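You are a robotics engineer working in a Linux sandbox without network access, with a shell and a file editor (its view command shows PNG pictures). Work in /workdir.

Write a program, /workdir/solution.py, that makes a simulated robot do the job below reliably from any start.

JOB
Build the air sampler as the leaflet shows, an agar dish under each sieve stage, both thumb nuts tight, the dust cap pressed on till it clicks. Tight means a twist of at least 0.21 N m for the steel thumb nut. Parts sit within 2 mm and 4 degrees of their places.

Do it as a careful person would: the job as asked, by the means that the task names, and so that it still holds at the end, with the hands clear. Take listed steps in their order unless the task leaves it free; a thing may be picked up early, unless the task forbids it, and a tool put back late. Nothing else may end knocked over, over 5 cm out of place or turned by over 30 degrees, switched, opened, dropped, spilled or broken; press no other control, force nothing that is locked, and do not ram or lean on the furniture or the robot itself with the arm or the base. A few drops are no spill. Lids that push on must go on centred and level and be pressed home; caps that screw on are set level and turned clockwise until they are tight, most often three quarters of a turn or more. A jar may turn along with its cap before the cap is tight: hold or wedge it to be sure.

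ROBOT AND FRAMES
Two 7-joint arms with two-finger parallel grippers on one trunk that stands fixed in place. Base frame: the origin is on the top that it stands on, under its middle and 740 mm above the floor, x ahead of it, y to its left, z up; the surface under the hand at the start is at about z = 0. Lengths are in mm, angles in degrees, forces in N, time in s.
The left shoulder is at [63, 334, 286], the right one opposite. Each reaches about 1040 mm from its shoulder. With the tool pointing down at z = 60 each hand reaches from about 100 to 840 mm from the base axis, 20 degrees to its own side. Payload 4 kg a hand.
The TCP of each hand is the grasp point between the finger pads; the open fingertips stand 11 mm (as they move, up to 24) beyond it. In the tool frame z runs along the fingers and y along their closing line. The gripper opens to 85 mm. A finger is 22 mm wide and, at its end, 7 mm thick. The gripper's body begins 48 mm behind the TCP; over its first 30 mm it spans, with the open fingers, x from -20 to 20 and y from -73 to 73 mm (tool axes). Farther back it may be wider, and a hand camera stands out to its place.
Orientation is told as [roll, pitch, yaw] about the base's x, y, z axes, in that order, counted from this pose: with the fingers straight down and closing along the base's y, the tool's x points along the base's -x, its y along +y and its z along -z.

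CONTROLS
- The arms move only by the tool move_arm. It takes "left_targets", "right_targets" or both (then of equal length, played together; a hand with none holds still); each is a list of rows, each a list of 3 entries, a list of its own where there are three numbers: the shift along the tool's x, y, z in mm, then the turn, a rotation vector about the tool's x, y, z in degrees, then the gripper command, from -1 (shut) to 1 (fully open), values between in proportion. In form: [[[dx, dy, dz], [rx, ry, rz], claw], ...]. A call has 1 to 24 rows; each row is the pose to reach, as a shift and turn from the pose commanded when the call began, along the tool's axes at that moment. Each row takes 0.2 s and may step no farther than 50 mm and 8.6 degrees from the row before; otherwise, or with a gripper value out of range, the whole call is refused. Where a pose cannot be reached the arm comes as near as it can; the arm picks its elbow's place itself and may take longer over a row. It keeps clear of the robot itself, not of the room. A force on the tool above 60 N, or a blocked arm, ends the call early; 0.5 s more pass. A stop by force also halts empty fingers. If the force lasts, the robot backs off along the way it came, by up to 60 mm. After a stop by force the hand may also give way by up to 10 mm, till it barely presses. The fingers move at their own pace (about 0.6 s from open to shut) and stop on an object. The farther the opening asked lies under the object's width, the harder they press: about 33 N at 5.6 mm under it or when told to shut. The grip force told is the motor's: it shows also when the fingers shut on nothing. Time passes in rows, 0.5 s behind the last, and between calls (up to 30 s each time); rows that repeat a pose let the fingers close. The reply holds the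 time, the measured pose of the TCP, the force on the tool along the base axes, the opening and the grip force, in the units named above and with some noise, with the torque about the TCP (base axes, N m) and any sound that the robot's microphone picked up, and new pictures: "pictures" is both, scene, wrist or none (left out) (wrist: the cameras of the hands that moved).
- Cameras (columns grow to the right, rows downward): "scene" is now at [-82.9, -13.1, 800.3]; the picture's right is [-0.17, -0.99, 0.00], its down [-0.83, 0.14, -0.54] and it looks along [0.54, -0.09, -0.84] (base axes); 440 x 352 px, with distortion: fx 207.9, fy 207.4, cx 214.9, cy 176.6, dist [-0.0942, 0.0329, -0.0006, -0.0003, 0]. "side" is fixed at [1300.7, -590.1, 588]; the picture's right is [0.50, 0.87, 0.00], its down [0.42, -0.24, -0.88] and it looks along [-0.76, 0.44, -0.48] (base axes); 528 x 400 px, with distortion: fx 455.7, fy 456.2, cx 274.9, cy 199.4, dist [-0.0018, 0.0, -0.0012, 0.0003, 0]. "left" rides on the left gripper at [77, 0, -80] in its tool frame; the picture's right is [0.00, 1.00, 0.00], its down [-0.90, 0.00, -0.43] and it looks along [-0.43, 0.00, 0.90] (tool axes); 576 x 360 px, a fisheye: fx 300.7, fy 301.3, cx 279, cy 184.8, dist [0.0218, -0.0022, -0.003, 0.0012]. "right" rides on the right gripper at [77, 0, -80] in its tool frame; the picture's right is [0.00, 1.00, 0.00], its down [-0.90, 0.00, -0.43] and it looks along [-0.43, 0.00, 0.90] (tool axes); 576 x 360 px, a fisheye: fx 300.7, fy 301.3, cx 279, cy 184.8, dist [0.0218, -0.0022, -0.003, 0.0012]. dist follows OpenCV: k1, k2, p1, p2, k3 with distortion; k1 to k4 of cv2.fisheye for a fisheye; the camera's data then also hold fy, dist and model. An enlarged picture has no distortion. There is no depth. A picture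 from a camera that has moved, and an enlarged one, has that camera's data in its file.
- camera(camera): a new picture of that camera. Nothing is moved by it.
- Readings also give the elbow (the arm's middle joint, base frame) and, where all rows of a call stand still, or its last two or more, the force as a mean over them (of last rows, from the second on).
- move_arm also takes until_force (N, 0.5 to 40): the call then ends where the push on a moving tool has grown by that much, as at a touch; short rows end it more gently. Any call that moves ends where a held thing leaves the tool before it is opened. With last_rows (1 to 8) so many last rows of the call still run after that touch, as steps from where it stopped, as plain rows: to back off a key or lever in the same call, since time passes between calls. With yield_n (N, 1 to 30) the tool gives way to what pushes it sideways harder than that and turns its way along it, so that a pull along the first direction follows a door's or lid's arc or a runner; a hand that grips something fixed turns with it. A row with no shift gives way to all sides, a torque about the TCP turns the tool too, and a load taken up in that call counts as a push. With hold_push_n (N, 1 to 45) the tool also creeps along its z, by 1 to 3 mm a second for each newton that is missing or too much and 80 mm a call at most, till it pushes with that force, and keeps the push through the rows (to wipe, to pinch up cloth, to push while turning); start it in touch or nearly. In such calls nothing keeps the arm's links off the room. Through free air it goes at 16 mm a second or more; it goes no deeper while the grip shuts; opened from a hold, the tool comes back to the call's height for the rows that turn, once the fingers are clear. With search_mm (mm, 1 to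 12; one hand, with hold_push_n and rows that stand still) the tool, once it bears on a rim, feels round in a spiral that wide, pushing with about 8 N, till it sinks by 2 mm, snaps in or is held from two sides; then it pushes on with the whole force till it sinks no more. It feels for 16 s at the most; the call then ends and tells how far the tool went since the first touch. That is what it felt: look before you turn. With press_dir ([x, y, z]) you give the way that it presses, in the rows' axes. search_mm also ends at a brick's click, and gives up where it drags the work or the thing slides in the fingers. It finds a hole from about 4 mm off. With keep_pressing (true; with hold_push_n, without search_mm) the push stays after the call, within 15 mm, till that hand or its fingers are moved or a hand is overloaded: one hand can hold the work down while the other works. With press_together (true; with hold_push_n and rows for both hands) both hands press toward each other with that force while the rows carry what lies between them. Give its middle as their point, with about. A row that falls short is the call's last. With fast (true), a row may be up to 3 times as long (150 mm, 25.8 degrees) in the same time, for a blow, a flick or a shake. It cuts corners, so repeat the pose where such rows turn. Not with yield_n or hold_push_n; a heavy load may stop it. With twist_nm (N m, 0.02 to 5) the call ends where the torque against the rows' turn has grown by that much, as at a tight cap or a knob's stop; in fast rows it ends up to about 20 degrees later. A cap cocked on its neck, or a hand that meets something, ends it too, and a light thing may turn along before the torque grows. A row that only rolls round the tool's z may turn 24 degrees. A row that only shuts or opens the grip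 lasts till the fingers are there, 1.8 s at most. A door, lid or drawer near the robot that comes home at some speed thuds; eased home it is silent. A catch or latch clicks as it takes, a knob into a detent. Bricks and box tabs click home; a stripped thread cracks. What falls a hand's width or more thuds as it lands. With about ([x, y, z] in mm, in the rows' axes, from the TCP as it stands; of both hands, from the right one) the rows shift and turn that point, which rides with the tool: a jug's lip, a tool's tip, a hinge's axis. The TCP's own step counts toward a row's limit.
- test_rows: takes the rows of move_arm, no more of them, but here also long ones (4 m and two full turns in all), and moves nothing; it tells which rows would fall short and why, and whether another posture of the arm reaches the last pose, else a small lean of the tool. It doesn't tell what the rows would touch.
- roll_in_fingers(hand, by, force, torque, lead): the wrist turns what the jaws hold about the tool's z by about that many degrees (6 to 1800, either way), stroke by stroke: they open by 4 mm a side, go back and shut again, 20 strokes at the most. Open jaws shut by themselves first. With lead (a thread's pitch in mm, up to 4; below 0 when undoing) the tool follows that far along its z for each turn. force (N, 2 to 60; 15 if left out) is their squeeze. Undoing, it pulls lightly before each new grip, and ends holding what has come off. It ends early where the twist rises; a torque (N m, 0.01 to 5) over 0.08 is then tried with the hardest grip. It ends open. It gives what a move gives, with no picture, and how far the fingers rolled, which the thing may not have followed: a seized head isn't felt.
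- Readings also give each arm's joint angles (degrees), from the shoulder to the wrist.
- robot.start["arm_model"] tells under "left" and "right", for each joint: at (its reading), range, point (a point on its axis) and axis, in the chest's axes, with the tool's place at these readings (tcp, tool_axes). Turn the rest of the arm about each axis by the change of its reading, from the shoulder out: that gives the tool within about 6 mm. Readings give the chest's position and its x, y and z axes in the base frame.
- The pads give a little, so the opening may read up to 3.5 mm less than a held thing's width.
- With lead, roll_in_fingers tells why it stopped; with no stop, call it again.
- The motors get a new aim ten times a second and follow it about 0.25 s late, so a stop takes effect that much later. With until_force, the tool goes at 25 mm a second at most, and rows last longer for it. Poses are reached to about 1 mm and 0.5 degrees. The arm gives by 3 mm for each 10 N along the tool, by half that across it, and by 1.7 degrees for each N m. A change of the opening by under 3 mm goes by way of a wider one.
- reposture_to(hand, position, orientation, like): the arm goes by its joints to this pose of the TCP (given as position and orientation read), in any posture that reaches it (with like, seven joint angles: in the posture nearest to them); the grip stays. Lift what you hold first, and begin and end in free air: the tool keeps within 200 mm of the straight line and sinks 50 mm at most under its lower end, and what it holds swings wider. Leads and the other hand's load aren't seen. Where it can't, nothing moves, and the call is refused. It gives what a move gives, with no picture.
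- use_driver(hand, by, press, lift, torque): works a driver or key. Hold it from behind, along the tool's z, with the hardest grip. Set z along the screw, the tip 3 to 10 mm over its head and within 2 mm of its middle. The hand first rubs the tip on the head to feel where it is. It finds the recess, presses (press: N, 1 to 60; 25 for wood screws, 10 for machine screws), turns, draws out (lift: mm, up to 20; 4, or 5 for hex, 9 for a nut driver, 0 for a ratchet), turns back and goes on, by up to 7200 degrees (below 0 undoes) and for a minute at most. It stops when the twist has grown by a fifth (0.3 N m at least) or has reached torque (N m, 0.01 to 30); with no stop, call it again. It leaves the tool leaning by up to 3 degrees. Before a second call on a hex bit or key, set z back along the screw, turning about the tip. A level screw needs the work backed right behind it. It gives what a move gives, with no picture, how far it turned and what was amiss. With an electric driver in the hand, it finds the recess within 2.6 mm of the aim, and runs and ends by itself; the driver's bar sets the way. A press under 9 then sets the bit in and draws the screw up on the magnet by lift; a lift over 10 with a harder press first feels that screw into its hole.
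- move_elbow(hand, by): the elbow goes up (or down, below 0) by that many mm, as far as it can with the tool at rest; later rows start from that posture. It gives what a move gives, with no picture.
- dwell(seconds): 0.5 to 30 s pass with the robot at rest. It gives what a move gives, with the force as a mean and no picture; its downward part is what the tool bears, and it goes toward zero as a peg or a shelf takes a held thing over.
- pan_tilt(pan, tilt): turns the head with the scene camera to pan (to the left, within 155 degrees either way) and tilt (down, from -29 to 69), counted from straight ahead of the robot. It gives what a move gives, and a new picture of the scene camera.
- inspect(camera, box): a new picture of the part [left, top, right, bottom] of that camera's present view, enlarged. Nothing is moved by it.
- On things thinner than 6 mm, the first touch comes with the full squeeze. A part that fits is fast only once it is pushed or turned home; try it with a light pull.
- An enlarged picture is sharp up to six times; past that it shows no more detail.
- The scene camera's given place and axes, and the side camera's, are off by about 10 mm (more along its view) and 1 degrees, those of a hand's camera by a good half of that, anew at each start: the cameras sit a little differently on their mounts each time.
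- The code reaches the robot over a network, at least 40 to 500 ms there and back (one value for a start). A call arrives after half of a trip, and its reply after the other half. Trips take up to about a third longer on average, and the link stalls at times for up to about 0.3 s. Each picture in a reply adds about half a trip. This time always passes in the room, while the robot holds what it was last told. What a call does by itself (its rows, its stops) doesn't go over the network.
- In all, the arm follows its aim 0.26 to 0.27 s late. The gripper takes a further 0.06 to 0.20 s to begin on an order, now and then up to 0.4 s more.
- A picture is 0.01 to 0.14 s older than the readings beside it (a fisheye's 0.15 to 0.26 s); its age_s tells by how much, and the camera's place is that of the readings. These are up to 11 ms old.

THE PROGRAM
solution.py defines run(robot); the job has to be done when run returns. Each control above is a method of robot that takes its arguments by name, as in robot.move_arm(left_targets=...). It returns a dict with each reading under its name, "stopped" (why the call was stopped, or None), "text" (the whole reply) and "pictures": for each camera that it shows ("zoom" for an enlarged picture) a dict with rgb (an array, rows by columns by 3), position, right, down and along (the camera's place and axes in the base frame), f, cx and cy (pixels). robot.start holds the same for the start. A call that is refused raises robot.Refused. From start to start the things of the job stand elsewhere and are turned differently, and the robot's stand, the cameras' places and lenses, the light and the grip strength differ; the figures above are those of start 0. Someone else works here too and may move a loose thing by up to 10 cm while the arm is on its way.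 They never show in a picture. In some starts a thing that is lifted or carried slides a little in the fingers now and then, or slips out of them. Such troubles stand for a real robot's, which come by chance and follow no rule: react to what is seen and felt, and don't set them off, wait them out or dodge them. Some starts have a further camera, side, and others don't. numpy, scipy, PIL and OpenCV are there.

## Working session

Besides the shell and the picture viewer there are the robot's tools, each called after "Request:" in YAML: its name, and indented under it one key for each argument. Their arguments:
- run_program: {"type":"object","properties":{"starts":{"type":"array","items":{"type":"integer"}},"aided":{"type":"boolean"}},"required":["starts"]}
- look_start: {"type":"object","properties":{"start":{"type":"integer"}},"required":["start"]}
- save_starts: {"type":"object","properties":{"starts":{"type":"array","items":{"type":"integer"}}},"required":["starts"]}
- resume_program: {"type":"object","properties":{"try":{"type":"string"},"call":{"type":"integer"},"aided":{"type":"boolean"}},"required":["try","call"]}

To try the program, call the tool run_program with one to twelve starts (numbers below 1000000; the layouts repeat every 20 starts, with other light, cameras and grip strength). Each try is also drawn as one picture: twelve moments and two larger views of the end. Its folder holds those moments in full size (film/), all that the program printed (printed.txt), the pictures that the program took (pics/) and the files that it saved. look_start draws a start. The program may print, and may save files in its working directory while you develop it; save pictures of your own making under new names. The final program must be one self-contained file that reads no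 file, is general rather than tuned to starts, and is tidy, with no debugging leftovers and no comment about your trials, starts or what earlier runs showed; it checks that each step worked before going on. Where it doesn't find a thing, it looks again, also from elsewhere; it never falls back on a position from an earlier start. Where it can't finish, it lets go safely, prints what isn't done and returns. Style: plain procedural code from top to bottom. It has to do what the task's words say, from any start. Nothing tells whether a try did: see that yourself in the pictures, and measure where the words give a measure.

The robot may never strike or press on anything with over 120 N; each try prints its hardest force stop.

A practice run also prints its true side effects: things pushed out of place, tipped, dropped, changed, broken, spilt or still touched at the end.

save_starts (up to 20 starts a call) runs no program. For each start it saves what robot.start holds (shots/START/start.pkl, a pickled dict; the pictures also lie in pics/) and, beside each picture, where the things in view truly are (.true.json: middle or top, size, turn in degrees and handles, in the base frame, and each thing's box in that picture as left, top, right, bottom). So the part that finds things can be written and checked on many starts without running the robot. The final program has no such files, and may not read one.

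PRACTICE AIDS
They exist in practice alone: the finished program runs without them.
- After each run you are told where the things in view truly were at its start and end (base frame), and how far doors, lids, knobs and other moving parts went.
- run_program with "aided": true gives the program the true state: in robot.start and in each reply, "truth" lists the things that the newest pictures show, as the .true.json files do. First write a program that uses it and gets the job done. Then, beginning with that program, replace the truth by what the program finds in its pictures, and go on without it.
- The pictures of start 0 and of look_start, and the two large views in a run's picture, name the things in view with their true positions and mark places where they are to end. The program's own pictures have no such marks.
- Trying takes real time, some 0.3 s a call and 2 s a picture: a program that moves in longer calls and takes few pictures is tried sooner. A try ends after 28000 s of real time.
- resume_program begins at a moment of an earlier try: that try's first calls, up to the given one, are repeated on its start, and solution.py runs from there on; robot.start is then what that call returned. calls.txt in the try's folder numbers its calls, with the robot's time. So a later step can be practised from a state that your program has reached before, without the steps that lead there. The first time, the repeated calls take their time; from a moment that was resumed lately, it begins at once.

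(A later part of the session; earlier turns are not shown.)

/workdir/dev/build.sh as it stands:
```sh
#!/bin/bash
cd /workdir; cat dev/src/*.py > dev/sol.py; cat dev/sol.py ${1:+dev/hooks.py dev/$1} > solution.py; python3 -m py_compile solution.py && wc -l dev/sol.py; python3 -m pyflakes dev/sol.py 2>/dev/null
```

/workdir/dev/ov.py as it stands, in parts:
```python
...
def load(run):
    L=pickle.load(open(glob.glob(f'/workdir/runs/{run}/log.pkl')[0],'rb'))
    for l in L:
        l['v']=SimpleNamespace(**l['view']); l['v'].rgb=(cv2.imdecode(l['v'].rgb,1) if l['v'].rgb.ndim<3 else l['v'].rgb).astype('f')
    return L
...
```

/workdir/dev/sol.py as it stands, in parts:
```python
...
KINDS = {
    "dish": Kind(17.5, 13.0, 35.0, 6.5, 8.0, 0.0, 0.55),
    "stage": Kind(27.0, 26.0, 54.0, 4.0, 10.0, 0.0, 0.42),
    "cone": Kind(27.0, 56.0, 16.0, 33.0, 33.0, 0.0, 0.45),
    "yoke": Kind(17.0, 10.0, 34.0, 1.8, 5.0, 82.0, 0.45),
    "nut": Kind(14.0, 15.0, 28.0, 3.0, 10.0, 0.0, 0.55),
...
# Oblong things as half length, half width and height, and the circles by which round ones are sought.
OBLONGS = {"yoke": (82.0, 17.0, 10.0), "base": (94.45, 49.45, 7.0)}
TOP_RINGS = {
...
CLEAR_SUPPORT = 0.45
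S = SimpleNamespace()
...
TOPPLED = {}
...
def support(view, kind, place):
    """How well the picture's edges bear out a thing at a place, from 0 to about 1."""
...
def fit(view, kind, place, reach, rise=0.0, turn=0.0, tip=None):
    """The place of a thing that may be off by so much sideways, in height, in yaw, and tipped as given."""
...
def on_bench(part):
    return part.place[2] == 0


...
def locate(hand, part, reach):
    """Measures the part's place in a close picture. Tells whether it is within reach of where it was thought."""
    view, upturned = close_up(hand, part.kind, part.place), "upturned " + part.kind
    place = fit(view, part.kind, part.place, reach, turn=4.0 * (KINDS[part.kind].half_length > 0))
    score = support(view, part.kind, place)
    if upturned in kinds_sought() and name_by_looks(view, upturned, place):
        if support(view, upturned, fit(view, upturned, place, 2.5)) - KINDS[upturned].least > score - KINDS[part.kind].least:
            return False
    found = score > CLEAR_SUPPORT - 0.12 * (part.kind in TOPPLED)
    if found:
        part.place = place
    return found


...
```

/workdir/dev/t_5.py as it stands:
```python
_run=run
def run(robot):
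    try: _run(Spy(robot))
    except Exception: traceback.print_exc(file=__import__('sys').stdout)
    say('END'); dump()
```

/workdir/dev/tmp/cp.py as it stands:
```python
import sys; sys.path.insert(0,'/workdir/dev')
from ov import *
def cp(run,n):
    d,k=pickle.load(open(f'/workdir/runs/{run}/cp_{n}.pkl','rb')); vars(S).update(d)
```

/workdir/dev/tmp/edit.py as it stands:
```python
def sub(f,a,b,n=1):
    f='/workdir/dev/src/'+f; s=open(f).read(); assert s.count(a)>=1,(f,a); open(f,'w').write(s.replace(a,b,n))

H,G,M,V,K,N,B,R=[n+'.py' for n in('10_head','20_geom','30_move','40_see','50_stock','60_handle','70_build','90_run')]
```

View /workdir/dev/a.png

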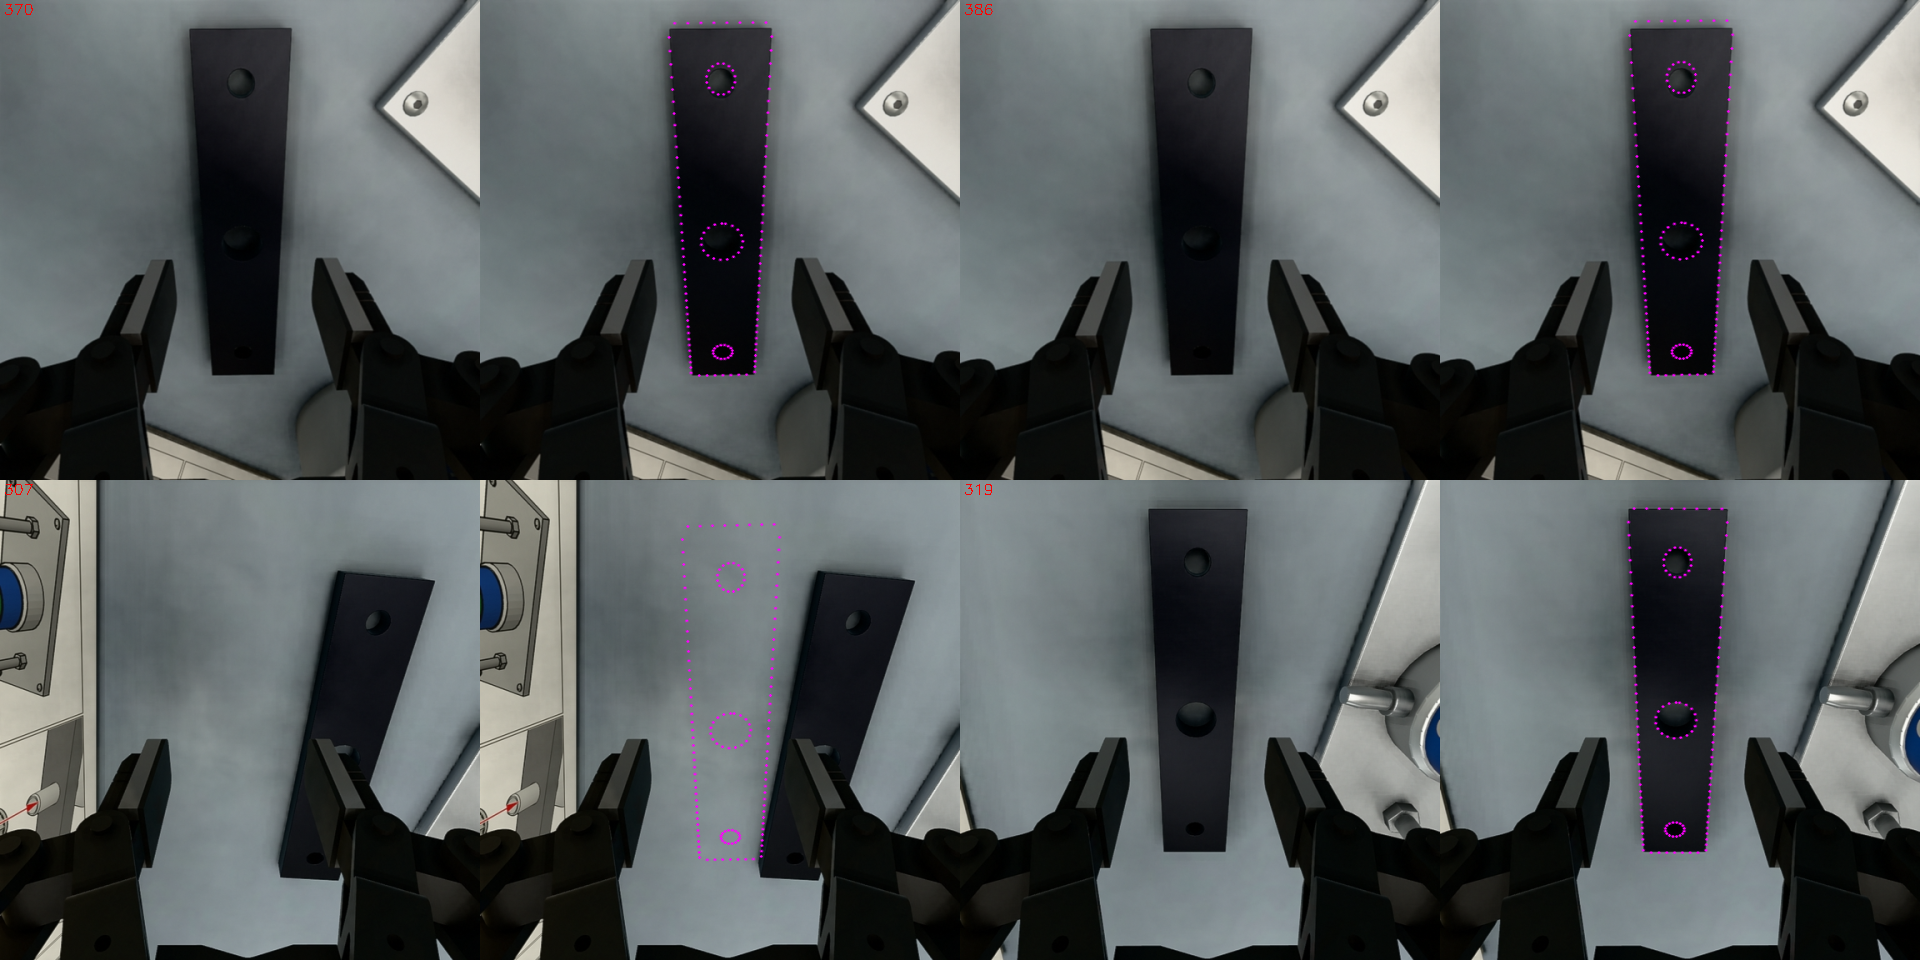

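```bash
cd /workdir/dev/tmp; cat > v7.py <<'E'
from cp import *
from collections import defaultdict
D=defaultdict(list)
for run in sorted(glob.glob('/workdir/runs/031_*')+glob.glob('/workdir/runs/028_*')):
  run=os.path.basename(run)
  for l in load(run):
    if 'ok' in l and l['kind'] in KINDS:
        v=l['v']; S.mount[v.camera]=l['mount']; k=l['kind']; s=support(v,k,l['place'])
        if s>0.3 and (k=='yoke' or s<0.56):
            p=fit(v,k,l['place'],3,rise=3.0,turn=2.0*(k=='yoke')); s2=support(v,k,p)
            if k=='yoke' or s<0.5: print(run,l['n'],k,l['ok'],round(l['place'][2]),round(s,2),round(s2,2),(p-l['place'])[:4])
        if s>0.3: D[k,l['place'][2]>0].append(s)
for k in sorted(D): print(k,len(D[k]),np.percentile(D[k],[0,5,50]).round(2))
E
python3 v7.py
```

```text
028_start41 374 yoke False 0 0.47 0.59 [-0.03 -0.32 -1.66  0.  ]
028_start41 380 yoke True 0 0.58 0.6 [ 0.04 -0.01 -0.7  -0.01]
028_start41 392 yoke True 0 0.65 0.73 [-0.06 -0.04 -0.98  0.  ]
028_start41 403 yoke True 166 0.61 0.63 [ 0.   -0.03 -0.38  0.01]
028_start41 427 nut True 0 0.5 0.5 [-0.29 -0.08 -0.56  0.  ]
028_start55 283 yoke True 0 0.72 0.74 [-0.02 -0.   -0.51  0.  ]
028_start55 294 yoke True 166 0.65 0.64 [-0.01 -0.   -0.24  0.  ]
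028_start58 290 yoke True 0 0.61 0.63 [ 0.02 -0.05 -0.39 -0.  ]
028_start58 306 yoke True 0 0.59 0.66 [-0.01 -0.02 -0.74  0.  ]
028_start58 318 yoke True 166 0.61 0.6 [ 0.01 -0.   -0.46 -0.  ]
028_start58 322 nut True 0 0.48 0.5 [-0.22  0.17  0.41  0.  ]
028_start62 282 yoke True 0 0.67 0.7 [ 0.02 -0.01 -0.66 -0.  ]
028_start62 296 yoke True 0 0.63 0.66 [-0.03  0.01 -0.61  0.  ]
028_start62 310 yoke True 166 0.59 0.63 [-0.49 -0.   -0.57  0.01]
028_start63 349 yoke True 0 0.62 0.72 [ 0.3   0.06 -0.84 -0.  ]
028_start63 361 yoke True 0 0.71 0.73 [-0.    0.03 -0.74  0.01]
028_start63 374 yoke True 166 0.67 0.66 [ 0.01  0.02 -0.71 -0.04]
028_start63 379 nut True 0 0.48 0.48 [-0.1   0.69  0.5   0.  ]
028_start66 269 yoke True 0 0.64 0.65 [ 0.03  0.05 -0.54  0.  ]
028_start66 282 yoke True 0 0.66 0.67 [ 0.01 -0.01 -0.68 -0.  ]
028_start66 294 yoke True 166 0.59 0.6 [ 0.03  0.01 -0.56  0.  ]
028_start67 385 yoke True 0 0.52 0.64 [-0.69 -0.49 -0.78  0.01]
028_start67 399 yoke True 166 0.63 0.64 [-0.01  0.02 -0.56  0.01]
028_start68 279 yoke True 0 0.61 0.73 [-0.6  -0.36 -0.76 -0.02]
028_start68 290 yoke True 166 0.62 0.62 [ 0.01 -0.    0.01 -0.  ]
028_start73 391 yoke True 0 0.51 0.52 [-0.11  0.02  0.56 -0.02]
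028_start73 408 yoke True 0 0.6 0.65 [ 0.03  0.03 -0.81 -0.  ]
028_start73 419 yoke True 166 0.61 0.61 [ 0.    0.03 -0.58  0.02]
028_start73 423 nut True 0 0.49 0.51 [-0.3   0.   -0.57  0.  ]
028_start73 435 nut False -1 0.32 0.42 [-1.08  2.5  -3.53  0.  ]
028_start73 482 nut False 0 0.31 0.42 [-0.55  1.54 -3.64  0.  ]
028_start77 298 yoke True 0 0.58 0.6 [-0.05 -1.16 -0.92 -0.01]
028_start77 314 yoke True 0 0.64 0.68 [-0.05 -0.02 -0.76 -0.  ]
028_start77 328 yoke True 166 0.62 0.61 [-0.03  0.   -0.53 -0.  ]
028_start78 295 yoke True 0 0.62 0.63 [ 0.07 -0.09 -0.7  -0.01]
028_start78 312 yoke True 0 0.68 0.69 [ 0.04  0.03 -0.5   0.  ]
028_start78 327 yoke False 166 0.38 0.67 [0.32 0.21 5.3  0.04]
031_start100 274 yoke True 0 0.62 0.62 [-0.    0.01  0.07  0.  ]
031_start100 291 yoke True 0 0.54 0.66 [-0.18 -0.44 -0.96 -0.01]
031_start100 304 yoke True 0 0.73 0.73 [-0.02  0.   -0.33 -0.  ]
031_start100 315 yoke True 166 0.62 0.62 [ 0.    0.01 -0.04 -0.01]
031_start101 376 yoke True 0 0.61 0.61 [ 0.01 -0.01 -0.5   0.  ]
031_start101 388 yoke True 0 0.74 0.75 [-0.05 -0.05 -0.69  0.  ]
031_start101 403 yoke True 166 0.62 0.65 [-0.03 -0.02 -0.96  0.02]
031_start102 301 yoke True 0 0.56 0.72 [ 0.39 -0.03 -0.94 -0.  ]
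031_start102 315 yoke True 0 0.62 0.65 [-0.03  0.03 -0.52 -0.  ]
031_start102 327 yoke True 166 0.62 0.64 [-0.02  0.   -0.38 -0.01]
031_start103 305 yoke True 0 0.7 0.7 [ 0.03  0.    0.14 -0.  ]
031_start103 317 yoke True 0 0.73 0.72 [-0.09  0.   -0.51 -0.  ]
031_start103 332 yoke True 166 0.64 0.64 [-0.05  0.01 -0.64 -0.01]
031_start104 295 yoke True 0 0.49 0.64 [-0.2  -1.54 -1.29 -0.01]
031_start104 311 yoke True 166 0.62 0.65 [ 0.    0.06 -0.99  0.  ]
031_start105 319 yoke True 0 0.74 0.71 [-0.03 -0.02 -0.67  0.  ]
031_start105 330 yoke True 166 0.63 0.63 [-0.02 -0.   -0.36 -0.  ]
031_start106 307 yoke True 0 0.69 0.68 [ 0.02  0.02 -0.4   0.  ]
031_start106 321 yoke True 0 0.67 0.7 [ 0.02 -0.02 -0.5  -0.01]
031_start106 334 yoke True 166 0.63 0.63 [ 0.   -0.01 -0.5  -0.01]
031_start107 370 yoke False 0 0.48 0.56 [-0.2  -0.05 -1.28  0.  ]
031_start107 378 yoke False 0 0.47 0.57 [-0.63 -0.31 -1.16  0.02]
031_start107 386 yoke False 0 0.43 0.57 [-0.08 -0.22 -1.63 -0.03]
031_start107 394 yoke False 0 0.48 0.56 [-0.15 -0.08 -1.18 -0.01]
031_start107 402 yoke False 0 0.43 0.57 [-0.05 -0.01 -1.38  0.02]
031_start107 410 yoke False 0 0.46 0.56 [-0.36 -0.15 -1.22  0.01]
031_start107 418 yoke False 0 0.46 0.58 [-0.09  0.08 -1.27 -0.01]
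031_start107 426 yoke False 0 0.49 0.57 [-0.3   0.1  -1.17 -0.02]
031_start108 251 yoke True 0 0.62 0.7 [ 0.1  -0.02 -1.13 -0.02]
031_start108 263 yoke True 166 0.65 0.65 [ 0.03 -0.04 -0.57  0.01]
031_start109 365 yoke True 0 0.7 0.77 [ 0.11  0.03 -0.54  0.  ]
031_start109 382 yoke True 0 0.64 0.63 [ 0.01 -0.   -0.4  -0.  ]
031_start109 395 yoke True 166 0.55 0.55 [-0.48  0.01 -0.5  -0.03]
031_start110 285 yoke True 0 0.59 0.65 [-0.01 -0.01 -0.67  0.  ]
031_start110 297 yoke True 166 0.5 0.63 [-0.77 -0.01 -0.72  0.  ]
031_start110 301 nut True 0 0.45 0.46 [-0.05  0.09 -0.17  0.  ]
031_start111 253 yoke True 0 0.66 0.68 [ 0.01 -0.05 -0.26 -0.  ]
031_start111 273 yoke True 0 0.72 0.73 [-0.05 -0.16 -0.51  0.  ]
031_start111 286 yoke True 0 0.67 0.68 [-0.04 -0.01 -0.66  0.01]
031_start111 297 yoke True 166 0.62 0.61 [0.01 0.   0.1  0.  ]
('cap', np.False_) 23 [0.62 0.63 0.68]
('cap', np.True_) 19 [0.67 0.68 0.69]
('cone', np.False_) 28 [0.62 0.63 0.66]
('cone', np.True_) 23 [0.58 0.58 0.63]
('dish', np.False_) 162 [0.66 0.69 0.77]
('dish', np.True_) 116 [0.64 0.7  0.78]
('lying dish', np.False_) 2 [0.54 0.55 0.59]
('nut', np.False_) 65 [0.31 0.48 0.66]
('stage', np.False_) 174 [0.51 0.58 0.7 ]
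('stage', np.True_) 115 [0.54 0.57 0.66]
('upturned dish', np.False_) 2 [0.55 0.55 0.58]
('yoke', np.False_) 48 [0.43 0.46 0.62]
('yoke', np.True_) 22 [0.38 0.5  0.62]
```

```bash
cd /workdir/dev; for r in 100 111; do echo "== $r"; grep -B8 -A14 "closed to 8 mm" ../runs/031_start$r/printed.txt | sed -E 's/ +/ /g' | cut -c1-200; done; grep -B6 -A3 "fell short" ../runs/031_start107/printed.txt | sed -E 's/ +/ /g' | cut -c1-200
```

```text
== 100
#270 t648 locate cone True [ 550.57 -185.42 135. 40. ] sup 0.59 true- [-0.57 0.42 0. 0. ]
#270 t648 CHECKPOINT cone
#271 t652 APPROACH yoke right [810. 36. 27. 65. 32.] open 68 skew 30 merit 37.4
#272 t652 stock right [812. 40.] 125 15 missing 
#274 t658 locate yoke True [811.38 40.63 0. 94.89] sup 0.62 true- [-0.38 1.37 0. 0.11]
#275 t659 settle err [-1. 0.57 -0.86 0.21 0.3 ]
 #276 t661.1 move_arm {'until_force': 7.0} stop: p [809.3, 37.4, 27.9] F [-0.7, 0.3, -0.2] T [0.0, 0.01, 0.0] w 67.8 
 #277 t662.8 move_arm {} stop: stopped in row 3 (right hand): the held thing left the tool; the commanded p [811.4, 35.4, 33.2] F [-0.6, -0.6, -0.9] T [-0.05, 0.01, -0.02] w 8.2 
the fingers closed to 8 mm on the yoke
#277 t663 CHECKPOINT RECOVER
 #282 TRUTH NEW black yoke [808.0, 47.0, 5.0] tilt 0
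#282 t672 APPROACH yoke right [810. 37. 27. 65. 32.] open 68 skew 30 merit 37.4
#283 t672 stock right [811. 41.] 125 15 missing 
the yoke needs another grasp
#283 t672 CHECKPOINT RECOVER
#288 t684 APPROACH yoke right [807. 43. 27. 67. 32.] open 50 skew 0 merit 37.4
#289 t684 stock right [808. 46.] 125 15 missing 
#291 t689 locate yoke True [808.56 46.81 0. 66.81] sup 0.54 true- [-0.56 0.19 0. 0.19]
#292 t691 settle err [-0.24 0.94 0.24 0.2 -0.2 ]
 #293 t692.6 move_arm {'until_force': 7.0} stop: p [806.2, 43.5, 27.0] F [-0.2, -0.6, 0.6] T [-0.03, -0.02, -0.02] w 50.5 
#295 t696 picked [-11.24 0. 25.51] w 34.1 f 40.6
 #298 t706.7 move_arm {'until_force': 3.0} stop: stopped in row 11 (right hand): the force on the tool changed by as much as p [496.4, -349.5, 27.8] F [-0.5, -0.2, 0.0] T [0.03, -0.09, 0.02] w 34.1 
#300 t710 RELEASED yoke [ 500.34 -349.63 0. -2.75] [ 496. -349. 66. -3. 32.]
== 111
#249 t636 locate cone True [ 501.51 -185.51 135. 39.8 ] sup 0.64 true- [-1.51 -0.49 0. 0. ]
#249 t636 CHECKPOINT cone
#250 t640 APPROACH yoke right [830. -96. 27. 65. 32.] open 68 skew 30 merit 36.7
#251 t640 stock right [832. -93.] 125 15 missing 
#253 t646 locate yoke True [831.65 -93.42 0. 94.75] sup 0.66 true- [-0.65 0.42 0. 0.25]
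#255 t652 settle err [-0.25 0.6 -0.06 0.16 0. ]
 #256 t654.0 move_arm {'until_force': 7.0} stop: p [829.9, -96.4, 27.6] F [0.5, -0.3, 0.7] T [0.01, 0.02, 0.0] w 68.5 
 #257 TRUTH NEW black yoke [822.0, -83.0, 5.0] tilt 0
the fingers closed to 8 mm on the yoke
#257 t656 CHECKPOINT RECOVER
 #261 TRUTH NEW black yoke [818.0, -86.0, 5.0] tilt 0
#264 t669 APPROACH yoke right [830. -97. 27. 65. 32.] open 68 skew 30 merit 36.7
#265 t669 stock right [832. -93.] 125 15 missing 
the yoke needs another grasp
#265 t669 CHECKPOINT RECOVER
#270 t682 APPROACH yoke right [818. -88. 28. 65. 24.] open 50 skew 0 merit 37.3
#271 t682 stock right [819. -86.] 125 15 missing 
#273 t688 locate yoke True [818.81 -86.31 0. 65.13] sup 0.72 true- [-0.81 0.31 0. -0.13]
#274 t690 settle err [-0.41 -0.38 -1.27 -0.07 -0.2 ]
 #275 t691.8 move_arm {'until_force': 7.0} stop: p [817.7, -88.0, 27.6] F [0.0, 0.4, -0.5] T [-0.03, -0.01, -0.02] w 50.6 
#277 t695 picked [-9.05 0. 26.09] w 33.9 f 24.4
 #279 t704.0 move_arm {'until_force': 3.0} stop: stopped in row 12 (right hand): the force on the tool changed by as much as p [276.8, -78.2, 27.5] F [1.7, 0.5, -0.2] T [-0.1, -0.05, 0.0] w 33.9 
#281 t707 RELEASED yoke [274.79 -76.57 0. 139.99] [276. -78. 66. 140. 25.]
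#208 t615 load [-0.49 -0.02 30.6 ] up [0.1 0. ] sup 0.73 true- [-0.44 -1.34 -0.3 0. ]
#213 t632 settle err [ 0.36 1.05 0.3 -0.17 0.1 ]
 #214 t635.2 move_arm {'until_force': np.float64(9.0)} stop: stopped in row 14 (right hand): the force on the tool changed by as much as p [185.6, 52.2, 124.0] F [0.2, -0.9, 0.4] T [0.01, 0.01, -0.02]
#214 t635 lowered True off [-0.67 0.66 0.4 ] seat [186.01 51.19 93. ]
#217 t638 locate dish True [185.39 51.45 93. 50.3 ] sup 0.81 true- [-0.39 -0.45 0.5 0. ]
#217 t638 CHECKPOINT dish
the right hand fell short of its goal
#218 t646 CHECKPOINT RECOVER
#221 t657 APPROACH orange left [ 85. -135. 24. 280. 0.] open 70 skew 0 merit 40.5
#222 t657 stock left [ 85. -135.] 125 15 missing 
```

```bash
cd /workdir/dev/tmp; cat > e41.py <<'E'
from edit import *
sub(H,'OBLONGS = {"yoke": (82.0, 17.0, 10.0),','OBLONGS = {"yoke": (81.65, 16.9, 10.0),')
sub(N,"    found = score > CLEAR_SUPPORT - 0.12 * (part.kind in TOPPLED)","    found = score > CLEAR_SUPPORT - 0.07 * on_bench(part) - 0.05 * (part.kind in TOPPLED)")
E
python3 e41.py; cd ..; ./build.sh t_5.py; cd tmp; cat > v8.py <<'E'
from cp import *
R=[]
for run in sorted(glob.glob('/workdir/runs/031_*')+glob.glob('/workdir/runs/028_start[46]*')):
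  run=os.path.basename(run)
  for l in load(run):
    if l.get('kind')=='yoke':
        v=l['v']; S.mount[v.camera]=l['mount']
        if 'ok' in l:
            p=fit(v,'yoke',l['place'],6,turn=4.0); s=support(v,'yoke',p)
            if s>0.2: R.append((round(s,2),run,l['n'],round(l['place'][2])))
print(sorted(R)[:14], np.median([r[0] for r in R]))
E
python3 v8.py; grep -h "load.*" ../../runs/031_*/printed.txt | head -0; for r in ../../runs/031_*; do grep -A12 "APPROACH yoke" $r/printed.txt | grep -E "load|lowered" | sed -E 's/ +/ /g' | cut -c1-140; done
```

```text
1913 dev/sol.py
[(np.float64(0.44), '031_start107', 402, 0), (np.float64(0.45), '031_start107', 386, 0), (np.float64(0.45), '031_start107', 418, 0), (np.float64(0.51), '028_start41', 374, 0), (np.float64(0.53), '031_start107', 370, 0), (np.float64(0.54), '031_start107', 394, 0), (np.float64(0.54), '031_start107', 410, 0), (np.float64(0.55), '031_start107', 378, 0), (np.float64(0.55), '031_start107', 426, 0), (np.float64(0.57), '031_start109', 395, 166), (np.float64(0.58), '031_start100', 274, 0), (np.float64(0.6), '028_start41', 380, 0), (np.float64(0.6), '028_start66', 294, 166), (np.float64(0.6), '028_start68', 290, 166)] 0.63
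#310 t727 load [-0.05 0.68 26.41] up [-0. -0.1] sup 0.72 true- [-0.21 1.18 0.81 -0.03]
#312 t735 lowered True off [ 0.02 -0.06 -0.41] seat [ 550.38 -185.62 165.5 ]
#395 t1057 load [ 0.05 -0.75 25.2 ] up [-0.1 0.2] sup 0.67 true- [ 0.55 0.76 -0.1 -0.17]
#400 t1087 lowered True off [ 0.49 -1.24 -0.4 ] seat [183.83 49.7 165.5 ]
#322 t828 load [ 0.75 -0.23 25.4 ] up [ 0. -0.1] sup 0.7 true- [-0.89 -0.62 0.5 -0.25]
#324 t837 lowered True off [ 0.86 -0.08 0.1 ] seat [ 550.49 -185.15 165.5 ]
#323 t766 load [-0.79 -0.6 25.5 ] up [ 0.1 -0. ] sup 0.68 true- [-0.32 -0.52 -0.11 -0.13]
#329 t787 lowered True off [ 0.89 -0.3 3.5 ] seat [ 449.72 -184.76 165.5 ]
#301 t763 load [-2.62 -0.94 26.58] up [-0.1 0.1] sup 0.67 true- [ 1.57 -1.1 1.58 0.1 ]
#308 t791 lowered True off [-1.7 0.64 -0.98] seat [ 549.63 -184.33 165.5 ]
#325 t810 load [-0.09 0.56 25.84] up [-0.1 0.2] sup 0.67 true- [ 0.89 0.2 0.63 -0.04]
#327 t818 lowered True off [-0.68 -0.25 -0.43] seat [ 349.39 -185.75 165.5 ]
#327 t808 load [-0.4 0.62 26.51] up [0.1 0.1] sup 0.69 true- [ 0.3 0.76 1.1 -0.2 ]
#331 t824 lowered True off [-0.2 0.37 -0.11] seat [ 449.24 -186.2 165.5 ]
#257 t648 load [-0.03 0.43 26.63] up [0. 0.] sup 0.71 true- [ 1.24 -0.07 0.93 -0.19]
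#260 t660 lowered True off [ 0.43 0.31 -0.73] seat [ 449.09 -185.51 165.5 ]
#388 t1026 load [ 1.46 -0.29 26.02] up [-0. 0.1] sup 0.67 true- [1.07 0.08 0.83 0.11]
#392 t1042 lowered True off [-0.65 0.19 -0.11] seat [ 548.93 -184.69 165.5 ]
#291 t776 load [ 0.06 -0.15 25.05] up [-0.1 -0.2] sup 0.71 true- [-0.92 0.29 0.95 -0.43]
#294 t787 lowered True off [-1.22 0.43 -0.45] seat [ 451.39 -185.03 165.5 ]
#292 t733 load [ 0.42 -0.21 25.5 ] up [-0. -0.1] sup 0.68 true- [-0.78 -0.62 -0.1 -0.31]
#294 t742 lowered True off [0.39 0.46 0.3 ] seat [ 501.23 -185.24 165.5 ]
```

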